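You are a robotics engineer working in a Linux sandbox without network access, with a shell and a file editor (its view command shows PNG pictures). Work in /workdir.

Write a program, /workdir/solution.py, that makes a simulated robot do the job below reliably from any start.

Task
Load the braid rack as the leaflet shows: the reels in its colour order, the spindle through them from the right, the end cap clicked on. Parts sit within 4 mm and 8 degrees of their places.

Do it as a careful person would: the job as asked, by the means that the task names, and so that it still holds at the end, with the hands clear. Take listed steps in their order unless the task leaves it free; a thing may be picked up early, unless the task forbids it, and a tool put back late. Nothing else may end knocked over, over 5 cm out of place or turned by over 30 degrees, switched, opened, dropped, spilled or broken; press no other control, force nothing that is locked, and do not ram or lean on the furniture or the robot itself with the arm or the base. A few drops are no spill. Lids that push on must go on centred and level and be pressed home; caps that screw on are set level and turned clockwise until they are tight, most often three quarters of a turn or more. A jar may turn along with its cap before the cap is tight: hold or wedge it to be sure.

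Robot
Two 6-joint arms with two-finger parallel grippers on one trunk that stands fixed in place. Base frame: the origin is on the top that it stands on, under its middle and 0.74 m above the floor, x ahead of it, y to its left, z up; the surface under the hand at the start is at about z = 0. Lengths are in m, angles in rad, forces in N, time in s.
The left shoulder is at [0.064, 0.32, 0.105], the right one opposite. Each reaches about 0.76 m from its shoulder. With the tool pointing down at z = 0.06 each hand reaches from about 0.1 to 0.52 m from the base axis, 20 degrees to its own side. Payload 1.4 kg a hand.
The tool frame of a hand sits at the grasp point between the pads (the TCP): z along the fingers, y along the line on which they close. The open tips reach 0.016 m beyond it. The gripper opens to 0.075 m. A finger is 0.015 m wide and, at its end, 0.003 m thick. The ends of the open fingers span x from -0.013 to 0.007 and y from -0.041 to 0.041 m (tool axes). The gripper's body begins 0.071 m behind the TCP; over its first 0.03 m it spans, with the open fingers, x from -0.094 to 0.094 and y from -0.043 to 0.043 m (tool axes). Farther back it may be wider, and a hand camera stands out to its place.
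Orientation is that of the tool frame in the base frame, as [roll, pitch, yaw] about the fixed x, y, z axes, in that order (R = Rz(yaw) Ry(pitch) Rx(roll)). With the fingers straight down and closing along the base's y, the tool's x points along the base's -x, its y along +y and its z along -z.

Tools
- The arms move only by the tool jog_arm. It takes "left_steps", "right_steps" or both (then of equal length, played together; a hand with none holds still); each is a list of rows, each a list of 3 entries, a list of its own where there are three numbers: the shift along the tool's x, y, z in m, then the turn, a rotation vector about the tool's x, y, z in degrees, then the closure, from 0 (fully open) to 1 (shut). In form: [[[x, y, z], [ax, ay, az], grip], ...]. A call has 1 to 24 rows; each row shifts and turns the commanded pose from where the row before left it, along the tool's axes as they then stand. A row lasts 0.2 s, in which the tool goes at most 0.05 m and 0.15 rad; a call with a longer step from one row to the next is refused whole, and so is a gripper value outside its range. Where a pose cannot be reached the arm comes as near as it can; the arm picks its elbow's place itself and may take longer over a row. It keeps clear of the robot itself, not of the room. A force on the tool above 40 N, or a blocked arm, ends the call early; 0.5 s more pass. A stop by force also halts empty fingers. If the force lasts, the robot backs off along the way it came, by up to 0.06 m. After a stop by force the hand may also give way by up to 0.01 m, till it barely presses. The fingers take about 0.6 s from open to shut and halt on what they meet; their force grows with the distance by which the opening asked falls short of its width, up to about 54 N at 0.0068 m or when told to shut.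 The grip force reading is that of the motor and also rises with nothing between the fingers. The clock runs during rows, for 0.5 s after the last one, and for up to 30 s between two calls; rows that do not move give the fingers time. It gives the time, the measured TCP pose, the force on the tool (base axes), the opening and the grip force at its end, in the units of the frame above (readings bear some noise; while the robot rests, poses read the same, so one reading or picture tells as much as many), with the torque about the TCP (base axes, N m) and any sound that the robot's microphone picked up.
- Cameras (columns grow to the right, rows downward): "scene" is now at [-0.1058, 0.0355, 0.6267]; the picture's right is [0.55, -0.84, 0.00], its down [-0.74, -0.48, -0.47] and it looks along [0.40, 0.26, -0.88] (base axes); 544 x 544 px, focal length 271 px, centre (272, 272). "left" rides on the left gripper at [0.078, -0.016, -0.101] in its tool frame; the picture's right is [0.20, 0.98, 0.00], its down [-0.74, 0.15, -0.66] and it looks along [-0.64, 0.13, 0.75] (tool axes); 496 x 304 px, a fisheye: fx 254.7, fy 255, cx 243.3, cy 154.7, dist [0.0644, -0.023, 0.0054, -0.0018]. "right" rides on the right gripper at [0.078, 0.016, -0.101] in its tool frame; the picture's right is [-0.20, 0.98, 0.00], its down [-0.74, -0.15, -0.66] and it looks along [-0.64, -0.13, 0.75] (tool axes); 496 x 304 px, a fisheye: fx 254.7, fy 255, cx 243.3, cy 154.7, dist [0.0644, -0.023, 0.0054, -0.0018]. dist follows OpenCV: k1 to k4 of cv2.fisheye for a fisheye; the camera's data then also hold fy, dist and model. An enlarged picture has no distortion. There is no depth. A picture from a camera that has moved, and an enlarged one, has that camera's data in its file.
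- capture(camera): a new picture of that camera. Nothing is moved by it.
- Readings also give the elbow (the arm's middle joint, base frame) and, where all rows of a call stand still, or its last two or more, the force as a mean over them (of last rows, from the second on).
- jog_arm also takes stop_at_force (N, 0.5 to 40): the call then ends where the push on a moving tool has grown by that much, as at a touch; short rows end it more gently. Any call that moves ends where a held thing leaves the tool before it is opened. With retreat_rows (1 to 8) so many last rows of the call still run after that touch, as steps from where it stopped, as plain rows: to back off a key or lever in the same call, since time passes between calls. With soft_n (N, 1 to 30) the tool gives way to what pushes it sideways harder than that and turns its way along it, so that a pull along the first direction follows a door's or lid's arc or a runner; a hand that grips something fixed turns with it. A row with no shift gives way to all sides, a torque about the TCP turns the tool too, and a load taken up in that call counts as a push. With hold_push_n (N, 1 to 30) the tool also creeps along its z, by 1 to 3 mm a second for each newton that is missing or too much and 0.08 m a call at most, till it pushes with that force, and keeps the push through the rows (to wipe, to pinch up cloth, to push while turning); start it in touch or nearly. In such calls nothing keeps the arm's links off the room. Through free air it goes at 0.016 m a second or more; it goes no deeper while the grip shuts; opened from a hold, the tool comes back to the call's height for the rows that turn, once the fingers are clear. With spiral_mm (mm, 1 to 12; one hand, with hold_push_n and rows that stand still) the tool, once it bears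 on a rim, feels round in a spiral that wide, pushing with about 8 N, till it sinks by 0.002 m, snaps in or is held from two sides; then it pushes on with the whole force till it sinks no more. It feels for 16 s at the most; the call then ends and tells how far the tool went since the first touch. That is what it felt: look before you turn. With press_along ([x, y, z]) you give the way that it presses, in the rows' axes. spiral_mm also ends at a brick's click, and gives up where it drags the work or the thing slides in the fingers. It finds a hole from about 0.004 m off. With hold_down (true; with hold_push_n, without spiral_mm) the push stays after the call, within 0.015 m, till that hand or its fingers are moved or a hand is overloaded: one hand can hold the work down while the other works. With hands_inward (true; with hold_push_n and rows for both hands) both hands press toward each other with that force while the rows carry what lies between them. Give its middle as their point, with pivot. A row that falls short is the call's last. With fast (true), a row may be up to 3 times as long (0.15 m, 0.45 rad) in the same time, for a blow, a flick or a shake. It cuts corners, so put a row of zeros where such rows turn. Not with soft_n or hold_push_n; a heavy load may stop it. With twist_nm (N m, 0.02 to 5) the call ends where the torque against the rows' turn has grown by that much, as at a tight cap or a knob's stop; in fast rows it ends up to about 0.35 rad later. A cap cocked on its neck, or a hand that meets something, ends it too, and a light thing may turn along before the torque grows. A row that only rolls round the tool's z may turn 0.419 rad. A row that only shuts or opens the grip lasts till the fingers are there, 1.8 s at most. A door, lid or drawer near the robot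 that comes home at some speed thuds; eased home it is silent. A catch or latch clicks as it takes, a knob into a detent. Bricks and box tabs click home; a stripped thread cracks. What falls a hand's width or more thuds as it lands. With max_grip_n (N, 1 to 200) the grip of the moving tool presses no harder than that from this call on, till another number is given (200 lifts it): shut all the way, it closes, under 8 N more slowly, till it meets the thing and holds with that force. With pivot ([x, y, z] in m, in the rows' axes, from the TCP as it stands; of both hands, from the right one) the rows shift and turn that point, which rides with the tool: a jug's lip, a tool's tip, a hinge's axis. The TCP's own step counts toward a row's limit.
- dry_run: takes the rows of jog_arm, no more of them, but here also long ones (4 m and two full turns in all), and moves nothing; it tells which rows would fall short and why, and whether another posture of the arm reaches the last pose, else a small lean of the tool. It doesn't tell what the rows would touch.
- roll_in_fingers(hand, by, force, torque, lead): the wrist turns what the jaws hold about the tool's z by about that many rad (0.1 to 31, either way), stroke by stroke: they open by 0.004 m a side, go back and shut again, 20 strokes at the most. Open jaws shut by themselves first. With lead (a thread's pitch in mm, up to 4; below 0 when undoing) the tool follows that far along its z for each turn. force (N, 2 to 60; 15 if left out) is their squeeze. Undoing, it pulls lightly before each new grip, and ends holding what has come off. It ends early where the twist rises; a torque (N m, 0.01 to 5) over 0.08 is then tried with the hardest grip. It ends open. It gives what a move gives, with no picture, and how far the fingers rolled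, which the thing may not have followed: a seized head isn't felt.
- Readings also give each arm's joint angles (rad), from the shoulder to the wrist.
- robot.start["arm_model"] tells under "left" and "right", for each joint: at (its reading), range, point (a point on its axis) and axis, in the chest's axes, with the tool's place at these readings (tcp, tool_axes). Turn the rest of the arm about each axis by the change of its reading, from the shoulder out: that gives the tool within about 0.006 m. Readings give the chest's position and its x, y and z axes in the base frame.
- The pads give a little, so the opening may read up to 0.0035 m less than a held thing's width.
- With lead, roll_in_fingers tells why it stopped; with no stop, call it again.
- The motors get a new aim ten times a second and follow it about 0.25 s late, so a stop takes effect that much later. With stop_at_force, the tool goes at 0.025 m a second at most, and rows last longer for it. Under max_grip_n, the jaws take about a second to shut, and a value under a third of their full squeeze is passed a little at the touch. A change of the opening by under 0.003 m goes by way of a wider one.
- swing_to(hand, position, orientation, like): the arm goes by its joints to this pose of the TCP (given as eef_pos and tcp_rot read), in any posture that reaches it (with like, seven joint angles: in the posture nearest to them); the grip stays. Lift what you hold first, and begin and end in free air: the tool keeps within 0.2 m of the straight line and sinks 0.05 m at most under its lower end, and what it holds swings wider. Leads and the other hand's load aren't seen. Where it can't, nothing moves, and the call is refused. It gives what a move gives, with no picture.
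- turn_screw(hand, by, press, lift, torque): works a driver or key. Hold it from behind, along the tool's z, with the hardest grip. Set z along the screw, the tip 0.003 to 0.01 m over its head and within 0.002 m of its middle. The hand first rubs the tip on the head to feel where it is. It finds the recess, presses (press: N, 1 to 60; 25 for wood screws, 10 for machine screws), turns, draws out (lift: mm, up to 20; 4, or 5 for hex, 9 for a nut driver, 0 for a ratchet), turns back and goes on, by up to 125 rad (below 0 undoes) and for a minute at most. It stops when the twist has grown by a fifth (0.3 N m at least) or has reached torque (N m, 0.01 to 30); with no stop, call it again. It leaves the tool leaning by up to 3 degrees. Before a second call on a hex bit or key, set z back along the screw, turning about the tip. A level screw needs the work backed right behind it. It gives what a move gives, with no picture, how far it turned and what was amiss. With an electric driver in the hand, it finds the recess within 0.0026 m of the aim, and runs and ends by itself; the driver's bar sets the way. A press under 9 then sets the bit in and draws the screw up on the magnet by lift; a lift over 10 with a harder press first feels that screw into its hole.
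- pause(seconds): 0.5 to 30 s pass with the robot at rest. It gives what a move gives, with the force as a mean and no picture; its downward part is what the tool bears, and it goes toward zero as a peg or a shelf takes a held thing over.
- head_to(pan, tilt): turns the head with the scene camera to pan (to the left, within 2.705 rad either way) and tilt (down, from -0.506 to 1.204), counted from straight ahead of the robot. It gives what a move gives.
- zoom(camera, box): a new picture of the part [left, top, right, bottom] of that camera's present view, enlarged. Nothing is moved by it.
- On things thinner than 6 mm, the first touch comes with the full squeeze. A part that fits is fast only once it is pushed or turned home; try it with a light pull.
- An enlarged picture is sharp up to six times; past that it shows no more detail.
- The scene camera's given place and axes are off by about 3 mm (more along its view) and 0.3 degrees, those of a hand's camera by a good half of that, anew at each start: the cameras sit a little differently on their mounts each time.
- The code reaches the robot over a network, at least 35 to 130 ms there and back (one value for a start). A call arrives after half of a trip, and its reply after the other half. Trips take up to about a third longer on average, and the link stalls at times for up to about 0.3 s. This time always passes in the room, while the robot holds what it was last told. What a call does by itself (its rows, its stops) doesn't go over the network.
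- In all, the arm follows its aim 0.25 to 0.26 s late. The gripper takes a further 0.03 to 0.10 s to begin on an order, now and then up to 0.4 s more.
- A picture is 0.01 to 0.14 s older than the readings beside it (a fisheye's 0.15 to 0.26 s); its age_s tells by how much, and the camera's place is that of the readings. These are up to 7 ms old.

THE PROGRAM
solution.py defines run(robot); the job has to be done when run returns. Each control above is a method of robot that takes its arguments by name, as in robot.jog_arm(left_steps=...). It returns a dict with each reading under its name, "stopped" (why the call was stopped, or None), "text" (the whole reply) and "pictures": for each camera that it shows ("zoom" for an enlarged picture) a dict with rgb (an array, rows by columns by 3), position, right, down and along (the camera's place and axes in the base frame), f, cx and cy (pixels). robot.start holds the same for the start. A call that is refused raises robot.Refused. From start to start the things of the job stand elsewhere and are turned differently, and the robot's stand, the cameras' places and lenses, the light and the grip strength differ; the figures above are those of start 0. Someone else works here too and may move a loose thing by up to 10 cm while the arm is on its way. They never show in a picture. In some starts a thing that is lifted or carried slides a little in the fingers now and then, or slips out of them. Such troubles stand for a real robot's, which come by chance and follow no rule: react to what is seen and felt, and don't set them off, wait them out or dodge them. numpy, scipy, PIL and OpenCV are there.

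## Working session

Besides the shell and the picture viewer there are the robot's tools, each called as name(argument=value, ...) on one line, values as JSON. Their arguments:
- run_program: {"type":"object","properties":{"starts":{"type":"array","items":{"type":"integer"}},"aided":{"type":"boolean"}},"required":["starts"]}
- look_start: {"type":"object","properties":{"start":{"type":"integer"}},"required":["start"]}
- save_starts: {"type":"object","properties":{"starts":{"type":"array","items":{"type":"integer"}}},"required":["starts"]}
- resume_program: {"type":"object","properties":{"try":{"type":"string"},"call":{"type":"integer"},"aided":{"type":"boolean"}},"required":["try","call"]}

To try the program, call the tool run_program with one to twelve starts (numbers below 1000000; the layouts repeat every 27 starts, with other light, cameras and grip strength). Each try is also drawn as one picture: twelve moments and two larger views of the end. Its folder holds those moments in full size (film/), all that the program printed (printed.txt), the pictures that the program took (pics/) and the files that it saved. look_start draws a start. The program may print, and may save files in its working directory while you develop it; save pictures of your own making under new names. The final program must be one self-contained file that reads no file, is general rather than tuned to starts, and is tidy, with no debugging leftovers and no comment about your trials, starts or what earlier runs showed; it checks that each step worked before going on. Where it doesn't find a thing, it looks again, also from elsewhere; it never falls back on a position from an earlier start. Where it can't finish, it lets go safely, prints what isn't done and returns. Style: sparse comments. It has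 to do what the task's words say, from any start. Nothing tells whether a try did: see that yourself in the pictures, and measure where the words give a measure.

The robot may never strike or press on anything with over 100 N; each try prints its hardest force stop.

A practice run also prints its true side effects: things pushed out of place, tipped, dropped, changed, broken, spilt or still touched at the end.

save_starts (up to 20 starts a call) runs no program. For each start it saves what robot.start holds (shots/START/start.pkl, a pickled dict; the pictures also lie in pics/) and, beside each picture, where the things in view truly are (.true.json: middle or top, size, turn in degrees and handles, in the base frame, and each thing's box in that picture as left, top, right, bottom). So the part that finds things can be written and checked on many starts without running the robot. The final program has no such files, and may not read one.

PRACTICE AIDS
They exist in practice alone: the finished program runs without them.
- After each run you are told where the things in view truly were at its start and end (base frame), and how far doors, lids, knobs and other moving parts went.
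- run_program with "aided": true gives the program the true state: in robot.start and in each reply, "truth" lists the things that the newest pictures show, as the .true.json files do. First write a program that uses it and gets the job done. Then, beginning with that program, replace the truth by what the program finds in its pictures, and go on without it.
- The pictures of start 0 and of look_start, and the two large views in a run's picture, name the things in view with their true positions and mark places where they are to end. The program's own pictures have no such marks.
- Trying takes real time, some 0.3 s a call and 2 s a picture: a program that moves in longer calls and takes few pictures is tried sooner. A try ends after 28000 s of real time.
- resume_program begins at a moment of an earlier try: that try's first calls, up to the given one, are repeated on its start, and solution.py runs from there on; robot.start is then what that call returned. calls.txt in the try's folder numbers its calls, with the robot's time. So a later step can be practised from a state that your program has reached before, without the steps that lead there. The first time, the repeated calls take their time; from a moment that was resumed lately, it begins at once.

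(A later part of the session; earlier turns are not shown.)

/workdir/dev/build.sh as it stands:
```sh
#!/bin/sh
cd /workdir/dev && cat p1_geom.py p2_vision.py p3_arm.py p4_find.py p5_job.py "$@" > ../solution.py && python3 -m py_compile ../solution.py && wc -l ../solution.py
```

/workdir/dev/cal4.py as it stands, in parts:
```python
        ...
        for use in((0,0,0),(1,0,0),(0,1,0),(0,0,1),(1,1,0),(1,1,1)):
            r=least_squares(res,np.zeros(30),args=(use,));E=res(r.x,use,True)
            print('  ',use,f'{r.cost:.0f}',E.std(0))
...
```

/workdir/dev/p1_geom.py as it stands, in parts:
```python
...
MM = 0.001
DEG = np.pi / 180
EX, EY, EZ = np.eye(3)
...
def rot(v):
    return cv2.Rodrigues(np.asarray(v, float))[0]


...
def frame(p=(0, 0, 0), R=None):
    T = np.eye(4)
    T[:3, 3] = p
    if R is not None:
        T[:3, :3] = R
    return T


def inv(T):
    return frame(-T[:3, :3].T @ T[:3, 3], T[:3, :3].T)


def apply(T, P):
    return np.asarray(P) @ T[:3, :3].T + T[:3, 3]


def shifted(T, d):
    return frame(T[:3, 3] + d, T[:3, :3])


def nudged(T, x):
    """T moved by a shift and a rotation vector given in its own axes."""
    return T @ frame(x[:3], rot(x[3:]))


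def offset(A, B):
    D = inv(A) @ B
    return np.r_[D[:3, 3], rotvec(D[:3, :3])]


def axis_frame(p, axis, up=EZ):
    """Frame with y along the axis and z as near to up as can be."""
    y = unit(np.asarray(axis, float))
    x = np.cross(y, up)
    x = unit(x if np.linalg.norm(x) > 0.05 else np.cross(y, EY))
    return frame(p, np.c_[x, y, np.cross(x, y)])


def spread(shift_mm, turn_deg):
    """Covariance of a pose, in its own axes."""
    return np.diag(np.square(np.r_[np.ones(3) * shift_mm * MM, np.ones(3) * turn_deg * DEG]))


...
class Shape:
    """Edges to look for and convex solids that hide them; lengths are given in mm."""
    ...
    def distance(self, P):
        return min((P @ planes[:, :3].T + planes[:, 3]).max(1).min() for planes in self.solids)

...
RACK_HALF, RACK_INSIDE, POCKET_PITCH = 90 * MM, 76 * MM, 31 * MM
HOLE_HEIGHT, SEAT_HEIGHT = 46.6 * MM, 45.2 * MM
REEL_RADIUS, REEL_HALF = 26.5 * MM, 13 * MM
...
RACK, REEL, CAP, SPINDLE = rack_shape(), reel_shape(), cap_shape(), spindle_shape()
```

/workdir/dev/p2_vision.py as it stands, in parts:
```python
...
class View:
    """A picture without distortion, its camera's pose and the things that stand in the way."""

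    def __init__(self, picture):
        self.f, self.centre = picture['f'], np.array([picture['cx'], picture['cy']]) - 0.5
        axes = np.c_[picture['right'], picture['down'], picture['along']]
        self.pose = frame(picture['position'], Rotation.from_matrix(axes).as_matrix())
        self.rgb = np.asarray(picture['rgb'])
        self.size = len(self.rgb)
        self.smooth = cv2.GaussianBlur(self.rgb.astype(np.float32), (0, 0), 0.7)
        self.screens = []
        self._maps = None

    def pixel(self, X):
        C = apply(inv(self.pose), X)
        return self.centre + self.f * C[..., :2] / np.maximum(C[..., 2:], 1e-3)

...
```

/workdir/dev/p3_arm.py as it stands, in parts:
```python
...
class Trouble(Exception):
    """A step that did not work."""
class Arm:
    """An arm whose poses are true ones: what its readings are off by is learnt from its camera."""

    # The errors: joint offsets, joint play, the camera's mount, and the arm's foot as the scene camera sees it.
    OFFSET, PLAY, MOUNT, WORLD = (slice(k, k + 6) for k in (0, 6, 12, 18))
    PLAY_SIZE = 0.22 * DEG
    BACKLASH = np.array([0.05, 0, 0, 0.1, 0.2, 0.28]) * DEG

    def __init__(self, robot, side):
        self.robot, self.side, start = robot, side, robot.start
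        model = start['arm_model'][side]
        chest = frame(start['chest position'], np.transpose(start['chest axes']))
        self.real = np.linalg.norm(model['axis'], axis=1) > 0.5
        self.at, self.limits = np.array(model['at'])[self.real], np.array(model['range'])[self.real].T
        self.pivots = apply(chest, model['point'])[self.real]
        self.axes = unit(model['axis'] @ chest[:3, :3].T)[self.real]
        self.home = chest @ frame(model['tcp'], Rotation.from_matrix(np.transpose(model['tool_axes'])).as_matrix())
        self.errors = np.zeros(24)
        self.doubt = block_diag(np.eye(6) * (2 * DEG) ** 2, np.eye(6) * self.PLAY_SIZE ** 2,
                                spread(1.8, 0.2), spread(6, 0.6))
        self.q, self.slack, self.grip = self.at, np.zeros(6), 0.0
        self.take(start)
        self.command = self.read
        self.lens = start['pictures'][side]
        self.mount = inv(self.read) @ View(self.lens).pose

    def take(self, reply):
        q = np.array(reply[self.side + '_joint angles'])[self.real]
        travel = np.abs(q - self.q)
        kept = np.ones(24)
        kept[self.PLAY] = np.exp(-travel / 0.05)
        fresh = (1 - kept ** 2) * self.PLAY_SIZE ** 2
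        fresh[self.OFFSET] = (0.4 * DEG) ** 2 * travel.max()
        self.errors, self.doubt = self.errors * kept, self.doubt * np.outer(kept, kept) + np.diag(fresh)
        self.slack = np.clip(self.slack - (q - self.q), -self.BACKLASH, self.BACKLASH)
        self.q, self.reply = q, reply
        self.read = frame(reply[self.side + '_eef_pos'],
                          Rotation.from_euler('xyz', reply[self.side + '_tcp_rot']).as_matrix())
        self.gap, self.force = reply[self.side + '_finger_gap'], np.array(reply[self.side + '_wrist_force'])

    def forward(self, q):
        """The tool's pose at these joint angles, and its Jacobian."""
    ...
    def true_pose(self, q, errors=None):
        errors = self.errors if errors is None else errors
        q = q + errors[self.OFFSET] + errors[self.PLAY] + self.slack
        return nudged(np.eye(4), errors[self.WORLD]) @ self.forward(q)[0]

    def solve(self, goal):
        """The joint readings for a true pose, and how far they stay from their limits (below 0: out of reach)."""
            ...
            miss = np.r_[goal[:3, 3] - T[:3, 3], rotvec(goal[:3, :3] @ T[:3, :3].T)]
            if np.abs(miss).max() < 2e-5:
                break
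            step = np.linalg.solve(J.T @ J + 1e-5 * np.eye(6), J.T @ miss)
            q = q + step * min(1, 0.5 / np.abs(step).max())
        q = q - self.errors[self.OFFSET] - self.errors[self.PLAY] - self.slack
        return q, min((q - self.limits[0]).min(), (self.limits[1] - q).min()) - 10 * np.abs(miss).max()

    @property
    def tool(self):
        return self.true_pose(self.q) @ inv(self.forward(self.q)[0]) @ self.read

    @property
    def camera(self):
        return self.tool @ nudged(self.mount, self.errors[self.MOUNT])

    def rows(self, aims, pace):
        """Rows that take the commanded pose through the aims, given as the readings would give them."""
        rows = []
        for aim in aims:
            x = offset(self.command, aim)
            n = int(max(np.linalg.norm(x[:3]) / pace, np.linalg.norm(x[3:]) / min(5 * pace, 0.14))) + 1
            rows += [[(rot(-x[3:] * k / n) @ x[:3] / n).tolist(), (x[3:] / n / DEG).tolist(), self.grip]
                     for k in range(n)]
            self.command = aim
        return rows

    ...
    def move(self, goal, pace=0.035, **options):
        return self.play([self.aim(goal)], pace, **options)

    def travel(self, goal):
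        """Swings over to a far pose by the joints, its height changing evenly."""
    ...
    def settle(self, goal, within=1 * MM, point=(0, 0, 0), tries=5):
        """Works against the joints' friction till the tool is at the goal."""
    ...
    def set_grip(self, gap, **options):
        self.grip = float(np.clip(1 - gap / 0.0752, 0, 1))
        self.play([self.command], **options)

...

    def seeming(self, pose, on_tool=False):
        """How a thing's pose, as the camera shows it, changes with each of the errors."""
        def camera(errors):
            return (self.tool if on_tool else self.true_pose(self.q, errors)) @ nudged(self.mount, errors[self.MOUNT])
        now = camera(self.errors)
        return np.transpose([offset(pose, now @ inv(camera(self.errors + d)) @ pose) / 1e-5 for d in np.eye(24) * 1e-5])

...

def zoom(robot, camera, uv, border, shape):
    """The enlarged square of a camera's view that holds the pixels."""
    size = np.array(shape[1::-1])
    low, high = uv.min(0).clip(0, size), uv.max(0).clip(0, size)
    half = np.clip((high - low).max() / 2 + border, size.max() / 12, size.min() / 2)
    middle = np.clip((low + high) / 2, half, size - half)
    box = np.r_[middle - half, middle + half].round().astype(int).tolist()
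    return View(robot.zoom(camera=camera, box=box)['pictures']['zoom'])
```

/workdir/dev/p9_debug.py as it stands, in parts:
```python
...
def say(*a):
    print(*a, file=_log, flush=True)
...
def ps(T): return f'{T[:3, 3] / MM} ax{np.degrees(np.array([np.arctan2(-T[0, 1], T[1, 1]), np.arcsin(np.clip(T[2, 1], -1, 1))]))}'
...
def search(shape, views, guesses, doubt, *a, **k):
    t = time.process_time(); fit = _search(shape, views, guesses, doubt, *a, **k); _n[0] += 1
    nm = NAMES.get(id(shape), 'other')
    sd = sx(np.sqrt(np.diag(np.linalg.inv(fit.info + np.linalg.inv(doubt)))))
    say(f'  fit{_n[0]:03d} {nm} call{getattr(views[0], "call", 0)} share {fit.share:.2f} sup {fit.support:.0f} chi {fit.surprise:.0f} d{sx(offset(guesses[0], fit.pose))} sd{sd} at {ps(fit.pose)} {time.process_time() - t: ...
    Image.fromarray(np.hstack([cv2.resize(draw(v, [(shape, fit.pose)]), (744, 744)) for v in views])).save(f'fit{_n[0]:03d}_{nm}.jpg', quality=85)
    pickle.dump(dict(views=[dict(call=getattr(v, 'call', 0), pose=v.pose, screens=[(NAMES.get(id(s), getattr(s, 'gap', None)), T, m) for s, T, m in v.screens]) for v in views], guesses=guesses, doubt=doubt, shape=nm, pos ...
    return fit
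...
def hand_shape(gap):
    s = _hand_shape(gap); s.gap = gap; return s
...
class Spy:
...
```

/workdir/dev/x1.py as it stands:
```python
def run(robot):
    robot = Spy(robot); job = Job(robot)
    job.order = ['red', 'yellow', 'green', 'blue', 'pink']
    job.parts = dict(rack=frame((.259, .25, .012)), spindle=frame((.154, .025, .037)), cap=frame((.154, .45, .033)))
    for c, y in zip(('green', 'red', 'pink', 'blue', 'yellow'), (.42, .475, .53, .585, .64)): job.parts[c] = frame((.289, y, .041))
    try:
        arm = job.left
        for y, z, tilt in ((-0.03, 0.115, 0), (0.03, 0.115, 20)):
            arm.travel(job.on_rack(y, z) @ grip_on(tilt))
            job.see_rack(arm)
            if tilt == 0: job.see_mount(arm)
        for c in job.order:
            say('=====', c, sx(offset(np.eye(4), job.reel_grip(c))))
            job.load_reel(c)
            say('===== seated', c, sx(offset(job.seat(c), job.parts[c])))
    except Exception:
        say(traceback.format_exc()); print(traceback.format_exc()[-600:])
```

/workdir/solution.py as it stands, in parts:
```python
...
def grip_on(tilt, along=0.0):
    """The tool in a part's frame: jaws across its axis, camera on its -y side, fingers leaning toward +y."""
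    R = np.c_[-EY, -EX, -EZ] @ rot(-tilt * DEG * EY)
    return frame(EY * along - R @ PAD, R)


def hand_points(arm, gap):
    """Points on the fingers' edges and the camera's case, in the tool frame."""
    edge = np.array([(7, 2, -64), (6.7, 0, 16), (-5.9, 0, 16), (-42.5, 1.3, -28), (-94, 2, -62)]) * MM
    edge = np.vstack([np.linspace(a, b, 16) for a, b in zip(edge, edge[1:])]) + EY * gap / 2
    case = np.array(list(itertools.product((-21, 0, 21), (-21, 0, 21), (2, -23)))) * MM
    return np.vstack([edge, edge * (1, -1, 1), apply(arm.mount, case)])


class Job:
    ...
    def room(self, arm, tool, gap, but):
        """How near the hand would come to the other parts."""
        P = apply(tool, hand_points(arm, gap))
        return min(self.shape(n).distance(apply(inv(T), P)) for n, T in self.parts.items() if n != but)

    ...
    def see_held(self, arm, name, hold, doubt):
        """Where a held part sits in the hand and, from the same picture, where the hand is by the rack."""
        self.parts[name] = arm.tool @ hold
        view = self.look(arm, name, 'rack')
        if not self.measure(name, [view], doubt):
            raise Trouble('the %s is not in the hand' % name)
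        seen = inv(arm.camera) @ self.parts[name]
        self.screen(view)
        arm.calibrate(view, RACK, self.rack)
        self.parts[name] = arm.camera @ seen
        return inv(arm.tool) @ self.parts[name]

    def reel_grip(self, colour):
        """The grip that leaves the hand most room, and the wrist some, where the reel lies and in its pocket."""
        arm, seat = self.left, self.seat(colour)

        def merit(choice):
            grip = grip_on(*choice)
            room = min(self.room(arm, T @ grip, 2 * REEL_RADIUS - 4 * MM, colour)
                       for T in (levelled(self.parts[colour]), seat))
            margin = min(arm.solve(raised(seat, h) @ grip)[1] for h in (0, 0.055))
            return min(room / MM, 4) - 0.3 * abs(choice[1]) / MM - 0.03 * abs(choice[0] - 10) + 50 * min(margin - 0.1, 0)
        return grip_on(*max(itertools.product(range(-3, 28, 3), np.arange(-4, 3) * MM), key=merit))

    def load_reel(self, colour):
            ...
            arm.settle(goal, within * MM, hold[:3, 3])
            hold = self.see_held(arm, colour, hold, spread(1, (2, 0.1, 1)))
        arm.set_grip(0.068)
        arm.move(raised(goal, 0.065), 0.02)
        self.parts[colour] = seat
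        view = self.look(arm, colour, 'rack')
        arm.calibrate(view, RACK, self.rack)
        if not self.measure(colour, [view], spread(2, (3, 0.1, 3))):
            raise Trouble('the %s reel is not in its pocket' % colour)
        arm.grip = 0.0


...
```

```bash
cd /workdir; ls runs/009_start2 | head -5; cut -c1-230 runs/009_start2/log.txt | head -90; grep ===== runs/009_start2/log.txt
```

```text
calls.txt
film
film.png
fit001.pkl
fit001_rack.jpg
2 t6.8 l travel<_run_code tcp[261.7 216.7 135.7] lag[-2.5  1.6  0.2][0.5 0.6 0.9] F[ 2.4 -1.1  1.4] gap 75.2 gf 0.0  
  truth 3 ('braid rack', (0.259, 0.25, 0.046), -90.0, 0) ('braid reel', (0.289, 0.42, 0.041), 145.0, 90) ('braid reel', (0.289, 0.475, 0.041), 145.0, 90) ('braid reel', (0.289, 0.53, 0.041), 145.0, 90) ('braid reel', (0.289, 0.585
  fit001 rack call3 share 0.78 sup 432 chi 1 d[ 5.6  1.6  3.3  1.  -2.3  0.5] sd[0.1 0.1 0.2 0.1 0.2 0.1] at [264.6 251.6  15.3] ax[0.5 1. ] 4.7s calibrate<see_rack
  fit002 other call4 share 0.91 sup 75 chi 3 d[-0.5  0.3 -2.9 -0.1 -0.1  0. ] sd[0.2 0.1 0.4 0.2 0.2 0.2] at [260.2 217.5 135.8] ax[88.4  1.7] 0.3s calibrate<see_mount
5 t13.9 l travel<_run_code tcp[260.2 271.1 133.7] lag[-1.4  2.4  0.8][0.7 0.2 0.2] F[1.3 0.4 0.3] gap 75.2 gf 0.1  
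  fit003 rack call6 share 0.78 sup 251 chi 0 d[-0.4  1.2 -0.2  0.3  0.1 -0.2] sd[0.1 0.3 0.3 0.2 0.2 0.1] at [258.6 251.2  11.8] ax[-0.2  0.3] 0.9s calibrate<see_rack
===== red [   0.    -9.9    7.2 -114.   114.    24.2]
7 t19.6 l travel<load_reel tcp[288.  460.7 118.7] lag[ 0.9  3.5 -0.4][ 0.8  0.1 -0.2] F[1.7 0.7 0.9] gap 75.2 gf 0.0  
  fit004 reel call8 share 0.74 sup 100 chi 1 d[ 1.6  6.7  2.3  0.3  0.  -0.3] sd[0.1 0.3 0.3 0.3 0.1 0.2] at [290.6 481.7  43.3] ax[-0.3  0.3] 0.9s measure<load_reel
9 t22.0 l move<load_reel tcp[288.8 468.6  75.3] lag[1.7 3.1 0.3][ 0.5  0.1 -0.5] F[ 0.7 -0.5  0.1] gap 75.2 gf 0.1  
   before settle [1.7 3.2 0.2]
10 t23.0 l settle<settle<load_reel tcp[290.5 470.6  74.4] lag[1.  3.9 1.4][ 0.5  0.2 -0.1] F[0.  0.2 0.4] gap 75.2 gf 0.0  
11 t24.0 l settle<settle<load_reel tcp[291.  472.2  74.9] lag[0.8 2.7 1.8][ 0.5  0.3 -0.2] F[-1.4 -0.9 -0.9] gap 75.2 gf 0.1  
   settled True [-0.5 -0.5  0.6] [-0.1 -0.1  0.1]
  fit005 reel call12 share 0.70 sup 82 chi 2 d[-2.4 -0.3 -0.4  0.2  0.   0.7] sd[0.1 0.3 0.2 0.3 0.1 0.3] at [288.2 481.4  42.9] ax[0.4 0.6] 0.7s measure<load_reel
13 t26.1 l move<load_reel tcp[286.1 469.9  51. ] lag[ 2.2  1.5 -0.8][ 0.3 -0.3  0.5] F[0.7 0.3 1.4] gap 75.2 gf 0.1  
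   before settle [ 2.2  1.6 -0.9]
14 t27.1 l settle<settle<load_reel tcp[286.7 470.2  48.8] lag[2.8 2.5 0.9][ 0.6 -0.4  0.5] F[-1.4 -0.6  0. ] gap 75.2 gf 0.0  
15 t28.1 l settle<settle<load_reel tcp[287.9 471.   48.9] lag[2.3 3.  1.7][ 0.7 -0.6  0.8] F[-0.4 -1.4  0. ] gap 75.2 gf 0.0  
   settled True [0.4 0.5 1.2] [ 0.1 -0.2 -0.5]
16 t30.1 l set_grip<load_reel tcp[287.8 472.1  49.2] lag[3.1 1.7 1.5][ 0.5 -0.7  0.5] F[0.7 0.7 0.9] gap 52.6 gf 26.4 {'max_grip_n': 30} 
17 t31.7 l move<load_reel tcp[288.  471.7 123.4] lag[0.3 0.4 1.7][-0.3  0.2  0.3] F[ 0.4  0.  -0.7] gap 52.6 gf 26.2  
18 t33.9 l travel<load_reel tcp[258.8 294.7 122.4] lag[-0.1  3.   1. ][0.7 0.1 0.8] F[ 0.9 -0.1  0.1] gap 52.6 gf 25.8  
  truth 19 ('braid reel', (0.26, 0.304, 0.114), 160.0, 90) ('braid reel', (0.289, 0.42, 0.041), 163.0, 90) ('braid reel', (0.289, 0.53, 0.041), 163.0, 90) ('braid reel', (0.289, 0.585, 0.041), 163.0, 90) ('braid reel', (0.289, 0.6
  fit006 reel call19 share 0.89 sup 102 chi 0 d[-0.2 -1.1 -1.  -0.5 -0.  -0.7] sd[0.1 0.4 0.2 0.5 0.1 0.6] at [259.1 303.9 115.1] ax[-1.5 -1.2] 0.9s measure<see_held<load_reel
  fit007 rack call19 share 0.78 sup 172 chi 0 d[-0.3  0.5 -0.  -0.1 -0.   0.3] sd[0.1 0.3 0.4 0.3 0.3 0.2] at [258.7 250.5  12. ] ax[ 0.3 -0.1] 0.7s calibrate<see_held<load_reel
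20 t36.8 l move<load_reel tcp[257.1 296.  118.6] lag[1.3 2.4 0.8][ 0.6 -0.4  0.5] F[ 0.  -0.8  1. ] gap 52.6 gf 26.2  
   before settle [1.8 2.7 0.8]
21 t37.8 l settle<settle<load_reel tcp[257.3 298.5 118.8] lag[2.4 1.9 1.2][ 0.6 -0.5  0.4] F[-0.7 -0.2 -0.4] gap 52.6 gf 26.0  
22 t38.8 l settle<settle<load_reel tcp[258.  298.9 118.9] lag[2.9 1.6 1.5][ 0.7 -0.5  0.3] F[ 1.3  0.6 -0.5] gap 52.6 gf 26.2  
   settled True [ 0.9 -0.2  0.4] [ 0.1 -0.1  0.1]
  truth 23 ('braid reel', (0.258, 0.309, 0.111), -82.0, 89)
  fit008 reel call23 share 0.89 sup 102 chi 0 d[ 0.  -0.1  0.  -0.1 -0.  -0.1] sd[0.1 0.4 0.2 0.5 0.1 0.6] at [258.1 308.2 111.9] ax[ 0.  -0.2] 0.9s measure<see_held<load_reel
  fit009 rack call23 share 0.78 sup 170 chi 1 d[ 0.4  0.2  0.3  0.  -0.2 -0.2] sd[0.2 0.3 0.4 0.3 0.3 0.1] at [259.4 250.2  12.3] ax[-0.2  0. ] 0.7s calibrate<see_held<load_reel
24 t42.1 l move<load_reel tcp[256.1 298.1  84.5] lag[2.5 1.  0.9][ 0.3 -0.1  0.1] F[0.3 1.  0.7] gap 52.6 gf 25.9  
   before settle [2.9 0.6 0.7]
25 t43.1 l settle<settle<load_reel tcp[258.9 298.5  84.7] lag[1.9 0.7 1.3][ 0.5 -0.3 -0.2] F[-1.2 -0.6 -1.2] gap 52.6 gf 25.4  
   settled True [0.2 0.3 0.6] [ 0.3 -0.3  0.1]
  truth 26 ('braid reel', (0.26, 0.309, 0.077), -77.0, 89)
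  fit010 reel call26 share 0.89 sup 103 chi 0 d[ 0.  -0.1  0.1  0.1  0.  -0. ] sd[0.1 0.4 0.2 0.5 0.1 0.6] at [258.9 307.7  77.7] ax[ 0.2 -0.1] 0.9s measure<see_held<load_reel
  fit011 rack call26 share 0.77 sup 167 chi 1 d[-0.7 -0.4  0.2 -0.1  0.  -0.2] sd[0.1 0.3 0.3 0.2 0.2 0.1] at [258.3 249.6  12.2] ax[-0.2 -0.1] 0.7s calibrate<see_held<load_reel
27 t45.8 l move<load_reel tcp[257.4 302.4  82.5] lag[1.9 0.3 1.7][ 0.1 -0.2 -0.2] F[ 0.7 -1.3 -0.4] gap 52.6 gf 26.2  
   before settle [1.7 0.3 1.7]
28 t46.8 l settle<settle<load_reel tcp[258.5 302.5  84.3] lag[2.  0.5 1.2][ 0.2 -0.2 -0.1] F[-1.1 -0.1  0. ] gap 52.6 gf 25.5  
   settled True [ 0.5  0.3 -0.1] [ 0.  -0.1 -0. ]
  truth 29 ('braid reel', (0.259, 0.312, 0.077), -65.0, 89)
  fit012 reel call29 share 0.88 sup 101 chi 0 d[-0.  0.  0.  0.  0. -0.] sd[0.2 0.4 0.2 0.5 0.1 0.6] at [258.5 311.7  77.3] ax[-0.  -0.1] 0.9s measure<see_held<load_reel
  fit013 rack call29 share 0.75 sup 159 chi 1 d[ 0.1  0.4 -0.1 -0.  -0.   0.3] sd[0.1 0.3 0.3 0.2 0.2 0.1] at [259.1 250.4  11.9] ax[ 0.3 -0. ] 0.6s calibrate<see_held<load_reel
30 t49.8 l move<load_reel tcp[257.2 303.7  65.9] lag[1.8 0.  0.5][ 0.4  0.  -0. ] F[ 1.  -0.4  0.5] gap 52.6 gf 25.8  
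   before settle [ 1.8 -1.   0.3]
31 t50.8 l settle<settle<load_reel tcp[258.  303.8  65.5] lag[ 2.3 -0.4  1.1][ 0.4 -0.2  0. ] F[-0.6  0.3  0.9] gap 52.6 gf 26.0  
32 t51.8 l settle<settle<load_reel tcp[259.8 302.3  65.7] lag[1.6 0.3 1.4][ 0.4 -0.4  0.4] F[-1.7  0.5 -0.4] gap 52.6 gf 25.8  
   settled True [-0.9  0.5  0.5] [-0.1 -0.  -0.4]
  truth 33 ('braid reel', (0.26, 0.312, 0.058), -39.0, 89) ('braid reel', (0.289, 0.42, 0.041), 164.0, 90) ('braid reel', (0.289, 0.53, 0.041), 164.0, 90) ('braid reel', (0.289, 0.585, 0.041), 164.0, 90) ('braid reel', (0.289, 0.6
  fit014 reel call33 share 0.80 sup 77 chi 0 d[-0.1  0.2 -0.1 -0.3  0.  -0.1] sd[0.2 0.6 0.2 0.6 0.1 0.6] at [259.8 311.7  58.6] ax[-0.4 -0.4] 0.8s measure<see_held<load_reel
  fit015 rack call33 share 0.79 sup 172 chi 0 d[-0.1  0.2 -0.3  0.1 -0.1 -0.1] sd[0.1 0.2 0.2 0.2 0.2 0.1] at [258.9 250.2  11.7] ax[-0.1  0.1] 0.7s calibrate<see_held<load_reel
34 t54.8 l set_grip<load_reel tcp[259.4 302.1  65.9] lag[1.6 0.4 1.4][ 0.4 -0.4  0.4] F[ 1.1  0.3 -0.2] gap 67.8 gf 0.0  
35 t56.4 l move<load_reel tcp[259.2 301.2 128.6] lag[0.3 1.4 2.4][0.2 0.1 0.5] F[ 0.2  0.9 -1.3] gap 67.8 gf 0.0  
  truth 36 ('braid reel', (0.259, 0.312, 0.057), 180.0, 90) ('braid reel', (0.289, 0.42, 0.041), 160.0, 90) ('braid reel', (0.289, 0.53, 0.041), 160.0, 90) ('braid reel', (0.289, 0.585, 0.041), 160.0, 90) ('braid reel', (0.289, 0.
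  fit016 rack call36 share 0.82 sup 147 chi 1 d[-0.6  1.4  0.3  0.2  0.1 -0.1] sd[0.2 0.4 0.4 0.2 0.2 0.2] at [258.4 251.4  12.3] ax[-0.1  0.2] 0.8s calibrate<load_reel
  fit017 reel call36 share 0.74 sup 92 chi 1 d[ 0.2 -0.5  1.  -1.6  0.   0.3] sd[0.2 0.6 0.6 0.8 0.1 0.6] at [259.2 311.5  58.2] ax[ 0.3 -1.6] 0.7s measure<load_reel
===== seated red [ 0.2 -0.5  1.  -1.6  0.   0.3]
===== yellow [   0.    -5.2    7.8 -117.6  117.6   18.6]
37 t62.9 l travel<load_reel tcp[286.1 633.8 118.3] lag[2.8 0.1 0.7][ 0.1 -0.6 -0.5] F[-1.6 -2.2 -1.2] gap 74.6 gf 0.1  
  fit018 reel call38 share 0.75 sup 108 chi 3 d[ 0.1  9.3  2.8  1.4  0.  -0.2] sd[0.1 0.2 0.3 0.3 0.1 0.2] at [289.1 649.3  43.8] ax[-0.2  1.4] 0.7s measure<load_reel
39 t65.2 l move<load_reel tcp[287.2 642.3  77.6] lag[ 1.9  1.8 -1. ][ 0.2 -0.5 -0.4] F[-0.7  0.   0.9] gap 74.6 gf 0.0  
   before settle [ 1.9  1.8 -1. ]
40 t66.2 l settle<settle<load_reel tcp[287.8 643.3  72.6] lag[2.7 2.2 3.3][ 0.5 -0.6 -0.3] F[0.7 1.3 0.4] gap 74.6 gf 0.0  
41 t67.2 l settle<settle<load_reel tcp[290.4 647.   75.6] lag[ 1.  -1.   3.1][-0.  -0.2 -0.2] F[-0.2 -0.6 -1.3] gap 74.6 gf 0.1  
42 t68.2 l settle<settle<load_reel tcp[290.3 648.   79. ] lag[-0.1 -3.1  0.4][-0.5  0.2 -0.1] F[-1.7 -0.3 -0.7] gap 74.6 gf 0.0  
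43 t69.2 l settle<settle<load_reel tcp[289.6 643.3  76.3] lag[-0.2 -1.4  1.4][-0.2 -0.   0.2] F[-0.6 -1.4 -1.2] gap 74.6 gf 0.1  
   settled True [-0.5  0.8  0.3] [-0.1 -0.1 -0.3]
  fit019 reel call44 share 0.68 sup 93 chi 0 d[-0.5 -0.5  0.1  0.4  0.   0.2] sd[0.1 0.2 0.2 0.3 0.1 0.2] at [288.6 648.8  43.9] ax[-0.   1.8] 0.8s measure<load_reel
45 t71.4 l move<load_reel tcp[287.3 642.1  51.9] lag[ 1.4  0.4 -0.3][ 0.3 -0.3  0.4] F[ 0.2 -0.1  0.8] gap 74.6 gf 0.1  
   before settle [ 1.3  1.5 -0.3]
46 t72.4 l settle<settle<load_reel tcp[287.8 643.5  51.1] lag[1.9 0.3 0.4][ 0.6 -0.4  0.7] F[-1.  -1.4 -0.5] gap 74.6 gf 0.2  
47 t73.4 l settle<settle<load_reel tcp[288.8 643.1  49. ] lag[0.4 1.1 2.8][ 0.6 -0.3  0.4] F[0.8 2.3 1. ] gap 74.6 gf 0.1  
48 t74.4 l settle<settle<load_reel tcp[289.3 643.3  50.5] lag[-0.3  1.2  3.3][ 0.4 -0.2  0.6] F[-0.3  0.7 -1.2] gap 74.6 gf 0.0  
   settled True [-0.7  0.3  1.1] [-0.2  0.1 -0.2]
49 t76.4 l set_grip<load_reel tcp[288.8 644.2  51.7] lag[1.9 0.3 2.1][ 0.3 -0.5  0.4] F[1.8 2.  0. ] gap 53.0 gf 27.0 {'max_grip_n': 30} 
50 t78.0 l move<load_reel tcp[290.1 646.  124.8] lag[-1.6 -2.4  1.7][-0.4  0.2 -0.1] F[-0.7 -1.4 -1.2] gap 53.0 gf 27.4  
51 t81.5 l travel<load_reel tcp[261.4 274.6 122.9] lag[-1.6 -0.7  1.2][ 0.9 -0.   0.9] F[ 1.  -1.1 -0.1] gap 52.8 gf 26.8  
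  truth 52 ('braid reel', (0.261, 0.282, 0.115), 42.0, 90) ('braid reel', (0.289, 0.42, 0.041), 173.0, 90) ('braid reel', (0.289, 0.53, 0.041), 173.0, 90) ('braid reel', (0.289, 0.585, 0.041), 174.0, 90)
  fit020 reel call52 share 0.78 sup 97 chi 0 d[ 0.9 -0.5 -0.4 -0.6 -0.  -0.7] sd[0.1 0.4 0.3 0.5 0.1 0.6] at [261.6 279.3 115.6] ax[-1.5 -1.6] 0.7s measure<see_held<load_reel
  fit021 rack call52 share 0.78 sup 177 chi 0 d[ 1.4 -1.3 -0.1 -0.2 -0.   0.3] sd[0.1 0.3 0.4 0.3 0.3 0.1] at [260.4 248.7  11.9] ax[ 0.3 -0.2] 0.6s calibrate<see_held<load_reel
53 t83.9 l move<load_reel tcp[258.8 273.9 119.7] lag[-0.1  0.2 -0.3][ 0.6 -0.1  0.5] F[-0.1  1.  -0.2] gap 52.8 gf 26.5  
   before settle [ 0.1  0.3 -0.3]
54 t84.9 l settle<settle<load_reel tcp[258.5 274.2 118.7] lag[0.3 0.2 0.4][ 0.8 -0.3  0.7] F[-0.6  0.7 -1.2] gap 52.8 gf 26.1  
   settled True [0.4 0.  0.7] [ 0.1 -0.4 -0.3]
  truth 55 ('braid reel', (0.259, 0.281, 0.111), -50.0, 89)
===== red [   0.    -9.9    7.2 -114.   114.    24.2]
===== seated red [ 0.2 -0.5  1.  -1.6  0.   0.3]
===== yellow [   0.    -5.2    7.8 -117.6  117.6   18.6]
===== seated yellow [ 0.6 -0.7  1.5 -1.5 -0.   1.5]
===== green [   0.    -6.2    7.8 -117.6  117.6   18.6]
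===== seated green [ 0.2 -0.6  1.6 -0.4 -0.   0.2]
===== blue [   0.    -5.9    8.5 -122.6  122.6    9.6]
===== seated blue [ 0.3 -0.2  1.8 -0.1  0.  -0.2]
===== pink [   0.    -4.5    9.   127.3 -127.3    0. ]
===== seated pink [ 0.3 -0.4  1.5  0.5  0.  -0.1]
```

View /workdir/runs/009_start2/film.png

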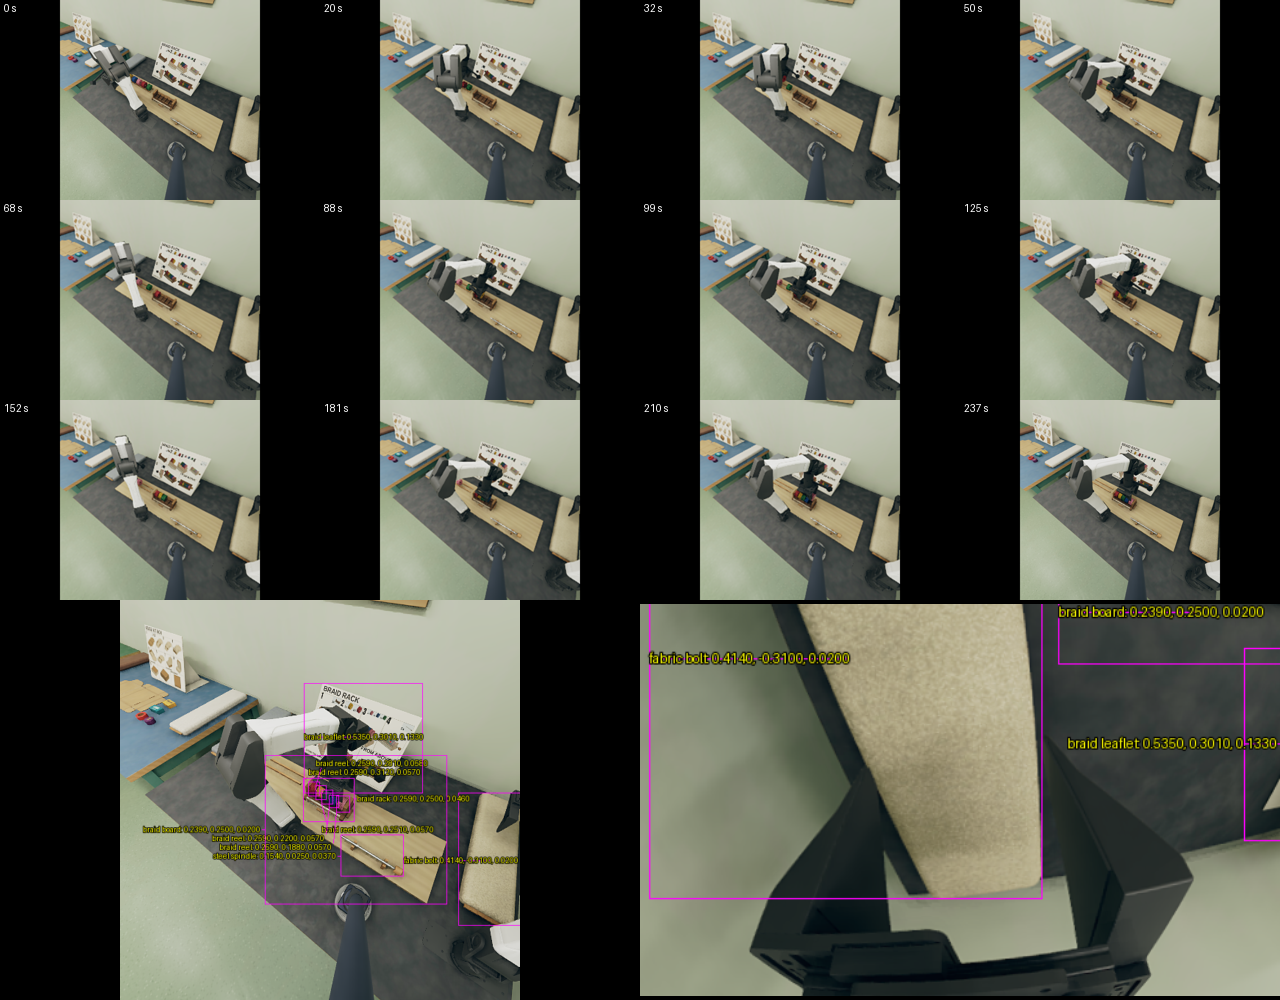

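```bash
cd /workdir
python3 - <<'E'
s=open('dev/p3_arm.py').read()
s=s.replace("""    # The errors: joint offsets, joint play, the camera's mount, and the arm's foot as the scene camera sees it.
    OFFSET, PLAY, MOUNT, WORLD = (slice(k, k + 6) for k in (0, 6, 12, 18))""","""    # Errors of the joints' zeros, of their play, of the camera's mount, of the arm's foot and of the held part.
    OFFSET, PLAY, MOUNT, FOOT, HOLD = (slice(k, k + 6) for k in range(0, 30, 6))""")
s=s.replace("self.WORLD","self.FOOT").replace("np.zeros(24)","np.zeros(30)").replace("np.ones(24)","np.ones(30)")
s=s.replace("spread(1.8, 0.2), spread(6, 0.6))","spread(1.8, 0.2), spread(6, 0.6), spread(0, 0))")
s=s.replace("self.q, self.slack, self.grip = self.at, np.zeros(6), 0.0","self.q, self.slack, self.grip, self.hold = self.at, np.zeros(6), 0.0, np.eye(4)")
a=s.index("    @property\n    def tool");b=s.index("    def rows(")
s=s[:a]+'''    def tool_by(self, errors):
        return self.true_pose(self.q, errors) @ self.rounding

    def camera_by(self, errors):
        return self.tool_by(errors) @ nudged(self.mount, errors[self.MOUNT])

    def part_by(self, errors):
        return self.tool_by(errors) @ nudged(self.hold, errors[self.HOLD])

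    tool = property(lambda self: self.tool_by(self.errors))
    camera = property(lambda self: self.camera_by(self.errors))
    part = property(lambda self: self.part_by(self.errors))

    def carry(self, pose, doubt):
        """Takes it that the hand holds a round part at about this pose."""
        self.hold = inv(self.tool) @ axis_frame(pose[:3, 3], pose[:3, 1])
        self.errors[self.HOLD] = self.doubt[self.HOLD] = self.doubt[:, self.HOLD] = 0
        self.doubt[self.HOLD, self.HOLD] = doubt

    def tool_for(self, pose):
        """The tool's pose that brings the held part to this one."""
        return pose @ inv(self.hold @ nudged(np.eye(4), self.errors[self.HOLD] * (1, 1, 1, 1, 0, 1)))

'''+s[b:]
s=s.replace("""        self.gap, self.force =""","""        self.rounding = inv(self.forward(q)[0]) @ self.read
        self.gap, self.force =""")
a=s.index("    def seeming(");b=s.index("def zoom(")
s=s[:a]+'''    def observe(self, view, shape, place, least=0.5):
        """Kalman step: a thing whose pose is place(errors) is sought in a view, and the errors are corrected."""
        own, pose, now = view.source == self.side, place(self.errors), self.camera

        def seeming(errors):
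            return now @ inv(self.camera_by(errors)) @ place(errors) if own else place(errors)
        if own:
            view.pose, view.screens[0] = now, (view.screens[0][0], self.tool, 1.5 * MM)
        H = np.transpose([offset(pose, seeming(self.errors + d)) / 1e-5 for d in np.eye(30) * 1e-5])
        doubt = H @ self.doubt @ H.T + spread(0.25, 0.15)
        rough = np.sqrt(np.trace(doubt[3:, 3:])) > 2 * DEG
        fit = search(shape, [view], [pose], doubt, *((60, 10, 10) if rough and shape is RACK else (8, 3, 3)))
        if fit.share < least or fit.support < 15:
            return False
        gain = self.doubt @ H.T
        self.errors = self.errors + gain @ np.linalg.solve(doubt, offset(pose, fit.pose))
        self.doubt = self.doubt - gain @ fit.info @ np.linalg.inv(np.eye(6) + doubt @ fit.info) @ gain.T
        self.doubt = (self.doubt + self.doubt.T) / 2
        if own:
            view.pose, view.screens[0] = self.camera, (view.screens[0][0], self.tool, 1.5 * MM)
        return True


'''+s[b:]
s=s.replace("return View(robot.zoom(camera=camera, box=box)['pictures']['zoom'])","return View(robot.zoom(camera=camera, box=box)['pictures']['zoom'], camera)")
open('dev/p3_arm.py','w').write(s)
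s=open('dev/p2_vision.py').read()
s=s.replace("""    def __init__(self, picture):
""","""    def __init__(self, picture, source='scene'):
        self.source = source
""")
open('dev/p2_vision.py','w').write(s)
E
cat > dev/p5_job.py <<'E'


# ---------------------------------------------------------------- the job

PAD = np.array([-2.5, 0, 9]) * MM


def levelled(T):
    return axis_frame(T[:3, 3], T[:3, 1] * (1, 1, 0))


def raised(T, height):
    return shifted(T, EZ * height)


def along(T, distance):
    return shifted(T, T[:3, 1] * distance)


def grip_on(tilt, place=0.0):
    """The tool in a part's frame: jaws across its axis, camera on its -y side, fingers leaning toward +y."""
    R = np.c_[-EY, -EX, -EZ] @ rot(-tilt * DEG * EY)
    return frame(EY * place - R @ PAD, R)


def hand_points(arm, gap):
    """Points on the fingers' edges and the camera's case, in the tool frame."""
    edge = np.array([(7, 2, -64), (6.7, 0, 16), (-5.9, 0, 16), (-42.5, 1.3, -28), (-94, 2, -62)]) * MM
    edge = np.vstack([np.linspace(a, b, 16) for a, b in zip(edge, edge[1:])]) + EY * gap / 2
    case = np.array(list(itertools.product((-21, 0, 21), (-21, 0, 21), (2, -23)))) * MM
    return np.vstack([edge, edge * (1, -1, 1), apply(arm.mount, case)])


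class Job:
    def __init__(self, robot):
        self.robot = robot
        self.left, self.right = Arm(robot, 'left'), Arm(robot, 'right')
        self.scene = View(robot.start['pictures']['scene'])
        self.parts = {}
        self.order = []

    @property
    def rack(self):
        return self.parts['rack']

    def shape(self, name):
        return {'rack': RACK, 'spindle': SPINDLE, 'cap': CAP}.get(name, REEL)

    def on_rack(self, y, z):
        return self.rack @ frame((0, y, z))

    def seat(self, colour):
        return self.on_rack((2 - self.order.index(colour)) * POCKET_PITCH, SEAT_HEIGHT)

    def room(self, arm, tool, gap, but):
        """How near the hand would come to the other parts."""
        P = apply(tool, hand_points(arm, gap))
        return min(self.shape(n).distance(apply(inv(T), P)) for n, T in self.parts.items() if n != but)

    def corners(self, *names):
        return np.vstack([apply(self.parts[n], self.shape(n).corners()) for n in names])

    def screen(self, view):
        view.screens[1:] = [(self.shape(n), T, 0.5 * MM) for n, T in self.parts.items()]
        if view.source == 'scene':
            view.screens += [(hand_shape(arm.gap), arm.tool, 3 * MM) for arm in (self.left, self.right)]
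        return view

    def look(self, arm, *names, border=8):
        return self.screen(arm.look(self.corners(*names), border))

    def look_over(self, points, border=4):
        view = zoom(self.robot, 'scene', self.scene.pixel(points), border, self.scene.rgb.shape)
        view.screens = [(Shape(), np.eye(4), 0)]
        return self.screen(view)

    def see_rack(self, arm, view=None):
        return arm.observe(self.screen(view or self.look(arm, 'rack')), RACK, lambda _: self.rack)

    def see_mount(self, arm):
        hand = hand_shape(arm.gap)
        view = arm.look(apply(arm.tool, hand.creases[:, :3]))
        view.screens = [(Shape(), arm.tool, 0)]
        arm.observe(view, hand, arm.tool_by)

    def measure(self, name, views, doubt, least=0.55):
        fit = search(self.shape(name), views, [self.parts[name]], doubt)
        if fit.share < least or fit.support < 20:
            return False
        self.parts[name] = fit.pose
        return True

    def see_held(self, arm, name, doubt, least=0.5):
        """Where a held part sits in the hand and, from the same picture, where the hand is by the rack."""
        arm.carry(arm.part, doubt)
        self.parts[name] = arm.part
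        view = self.look(arm, name, 'rack')
        if not arm.observe(view, self.shape(name), arm.part_by, least):
            raise Trouble('the %s is not in the hand' % name)
        self.parts[name] = arm.part
        self.see_rack(arm, view)
        self.parts[name] = arm.part

    def bring(self, arm, pose, within, pace=0.015, point=(0, 0, 0)):
        goal = arm.tool_for(pose)
        arm.move(goal, pace)
        return arm.settle(goal, within, apply(inv(goal) @ pose, point))

    def pick(self, arm, name, grip, width, force, least=0.55):
        arm.travel(raised(levelled(self.parts[name]) @ grip, 0.07))
        for height, doubt in ((0.025, spread((8, 8, 3), (1.5, 0.1, 5))), (0, spread(2, (1, 0.1, 1.5)))):
            if not self.measure(name, [self.look(arm, name, border=25)], doubt, least):
                raise Trouble('the %s is not where it was' % name)
            goal = raised(levelled(self.parts[name]) @ grip, height)
            arm.move(goal, 0.02)
            arm.settle(goal, 1.5 * MM, PAD)
        arm.set_grip(0, max_grip_n=force)
        arm.carry(self.parts[name], spread(2, 2))
        if abs(arm.gap - width) > 4 * MM:
            raise Trouble('the %s was missed' % name)
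        arm.move(raised(goal, 0.075), 0.02)

    def reel_grip(self, colour):
        """The grip that leaves the hand most room, and the wrist some, where the reel lies and in its pocket."""
        arm, seat = self.left, self.seat(colour)

        def merit(choice):
            grip = grip_on(*choice)
            room = min(self.room(arm, T @ grip, 2 * REEL_RADIUS - 2 * MM, colour)
                       for T in (levelled(self.parts[colour]), seat))
            margin = min(arm.solve(raised(seat, h) @ grip)[1] for h in (0, 0.055))
            return min(room / MM, 4) - 0.3 * abs(choice[1]) / MM - 0.03 * abs(choice[0] - 10) + 50 * min(margin - 0.1, 0)
        return grip_on(*max(itertools.product(range(-3, 28, 3), np.arange(-4, 3) * MM), key=merit))

    def load_reel(self, colour):
        arm, seat = self.left, self.seat(colour)
        self.pick(arm, colour, self.reel_grip(colour), 2 * REEL_RADIUS, 30)
        aside = along(seat, {0: -4, 4: 2}.get(self.order.index(colour), -2) * MM)
        arm.travel(arm.tool_for(raised(aside, 0.06)))
        self.see_held(arm, colour, spread(3, (5, 0.1, 3)))
        for pose, within in ((raised(aside, 0.055), 1.5), (raised(aside, 0.021), 1.5), (raised(seat, 0.02), 0.8),
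                             (raised(seat, 0.002), 1.5)):
            self.bring(arm, pose, within * MM)
            self.see_held(arm, colour, spread(1, (2, 0.1, 1)))
        arm.set_grip(0.068)
        arm.move(raised(arm.tool, 0.065), 0.02)
        self.parts[colour] = seat
        view = self.look(arm, colour, 'rack')
        self.see_rack(arm, view)
        if not self.measure(colour, [view], spread(2, (3, 0.1, 3))):
            raise Trouble('the %s reel is not in its pocket' % colour)
        arm.grip = 0.0
E
cat >> dev/p9_debug.py <<'E'
def checkpoint(job, name):
    st = dict(parts=job.parts, order=job.order, n=job.robot.n, scene=job.scene, arms={a.side: {k: v for k, v in a.__dict__.items() if k != 'robot'} for a in (job.left, job.right)})
    st['scene'] = job.scene.__dict__
    pickle.dump(st, open(f'ck_{name}.pkl', 'wb')); say('##### checkpoint', name, 'call', job.robot.n)
def restore(robot, f):
    st = pickle.load(open(f, 'rb')); job = Job.__new__(Job); job.robot = robot; job.parts = st['parts']; job.order = st['order']; robot.n = st['n']
    job.scene = View.__new__(View); job.scene.__dict__.update(st['scene'])
    for side, d in st['arms'].items():
        a = Arm.__new__(Arm); a.__dict__.update(d); a.robot = robot; setattr(job, side, a)
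    return job
E
cat > dev/x2.py <<'E'
def run(robot):
    robot = Spy(robot); now = robot.start; robot.n = 158
    say(now.keys())
    robot.start = pickle.load(open('/workdir/shots/2/start.pkl', 'rb')); job = Job(robot)
    for a in (job.left, job.right): a.take(now); a.command = a.read
    job.order = ['red', 'yellow', 'green', 'blue', 'pink']
    job.parts = dict(rack=frame((.259, .25, .012)), spindle=frame((.154, .025, .037)), cap=frame((.154, .45, .033)))
    for c in job.order: job.parts[c] = job.seat(c)
    try:
        arm = job.left
        job.see_rack(arm); job.see_mount(arm)
        arm.travel(job.on_rack(0.05, 0.115) @ grip_on(0)); job.see_rack(arm)
        arm.travel(job.on_rack(0.25, 0.115) @ grip_on(0))
        v = job.look_over(job.corners('rack'), 10)
        f = search(RACK, [v], [job.rack], spread((5, 5, 2), 0.5))
        job.scene.pose = job.rack @ inv(f.pose) @ job.scene.pose; job.fix = job.rack @ inv(f.pose)
        arm = job.right
        for y, z, tilt in ((-0.10, 0.1, 25), (-0.2, 0.09, 25)):
            arm.travel(job.on_rack(y, z) @ grip_on(tilt))
            job.see_rack(arm)
        job.see_mount(arm)
        job.pick(arm, 'spindle', grip_on(28, -0.099), 0.024, 200, 0.3)
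        checkpoint(job, 'lifted')
        home = job.on_rack(-0.005, HOLE_HEIGHT)
        arm.travel(arm.tool_for(raised(along(home, -0.215), 0.04)))
        job.see_held(arm, 'spindle', spread(2, (3, .1, 2)), 0.3)
        for d in (0.215, 0.205, 0.2, 0.2):
            job.bring(arm, along(home, -d), 0.7 * MM, point=(0, 0.109, 0))
            job.see_held(arm, 'spindle', spread(1, (1, .1, 1)), 0.3)
            tip = lambda: say('TIP', apply(inv(job.rack) @ arm.part, (0, .109, 0)) / MM - (0, -90, 46.6), ps(arm.part))
            tip()
            v = job.screen(arm.look(apply(job.rack, [(x, y, z) for x in (-.03, .03) for y in (-.1, -.09) for z in (0, .07)]), 2))
            arm.observe(v, SPINDLE, arm.part_by, 0.3); job.see_rack(arm, v); tip()
            v = job.look_over(job.corners('spindle', 'rack')); v.pose = job.fix @ v.pose
            arm.observe(v, SPINDLE, arm.part_by, 0.3); tip()
        checkpoint(job, 'before')
    except Exception:
        say(traceback.format_exc()); print(traceback.format_exc()[-600:])
E
dev/build.sh p9_debug.py x2.py; tail -3 runs/009_start2/calls.txt
```

```text
877 ../solution.py
157 235.6 s jog_arm
158 237.2 s jog_arm
159 237.3 s zoom
```

resume_program(try="009_start2", call=158, aided=true)

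```text
start 2: the program ran to its end; ended at 309 s after 52 calls; force stops 0; side effects: rk spindle is still touched; picture: runs/010_start2/film.png
truly, at the start (base frame, m): braid reel middle [0.289, 0.475, 0.041], turned 145.0 degrees; braid reel middle [0.289, 0.64, 0.041], turned 145.0 degrees; braid reel middle [0.289, 0.42, 0.041], turned 145.0 degrees; braid reel middle [0.289, 0.585, 0.041], turned 145.0 degrees; braid reel middle [0.289, 0.53, 0.041], turned 145.0 degrees; steel spindle middle [0.154, 0.025, 0.037], turned -83.0 degrees; end cap middle [0.154, 0.45, 0.033], turned 90.0 degrees; fabric bolt middle [0.414, -0.31, 0.02], turned -89.0 degrees; fabric bolt middle [0.414, 0.81, 0.02], turned -91.0 degrees; braid board middle [0.239, 0.25, 0.02], turned -90.0 degrees; braid rack middle [0.259, 0.25, 0.046], turned -90.0 degrees
truly, at the end (base frame, m): braid reel middle [0.259, 0.313, 0.057], turned 180.0 degrees; braid reel middle [0.259, 0.281, 0.057], turned 5.0 degrees; braid reel middle [0.259, 0.25, 0.057], turned 0.0 degrees; braid reel middle [0.259, 0.22, 0.057], turned 0.0 degrees; braid reel middle [0.259, 0.189, 0.057], turned 0.0 degrees; steel spindle middle [0.26, 0.046, 0.056], turned 118.0 degrees; end cap middle [0.154, 0.45, 0.033], turned 108.0 degrees; braid rack middle [0.259, 0.25, 0.046], turned -90.0 degrees; braid board middle [0.239, 0.25, 0.02], turned -90.0 degrees; fabric bolt middle [0.414, -0.31, 0.02], turned -89.0 degrees; braid leaflet middle [0.535, 0.301, 0.133], turned -92.0 degrees; fabric bolt middle [0.414, 0.81, 0.02], turned -91.0 degrees
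```

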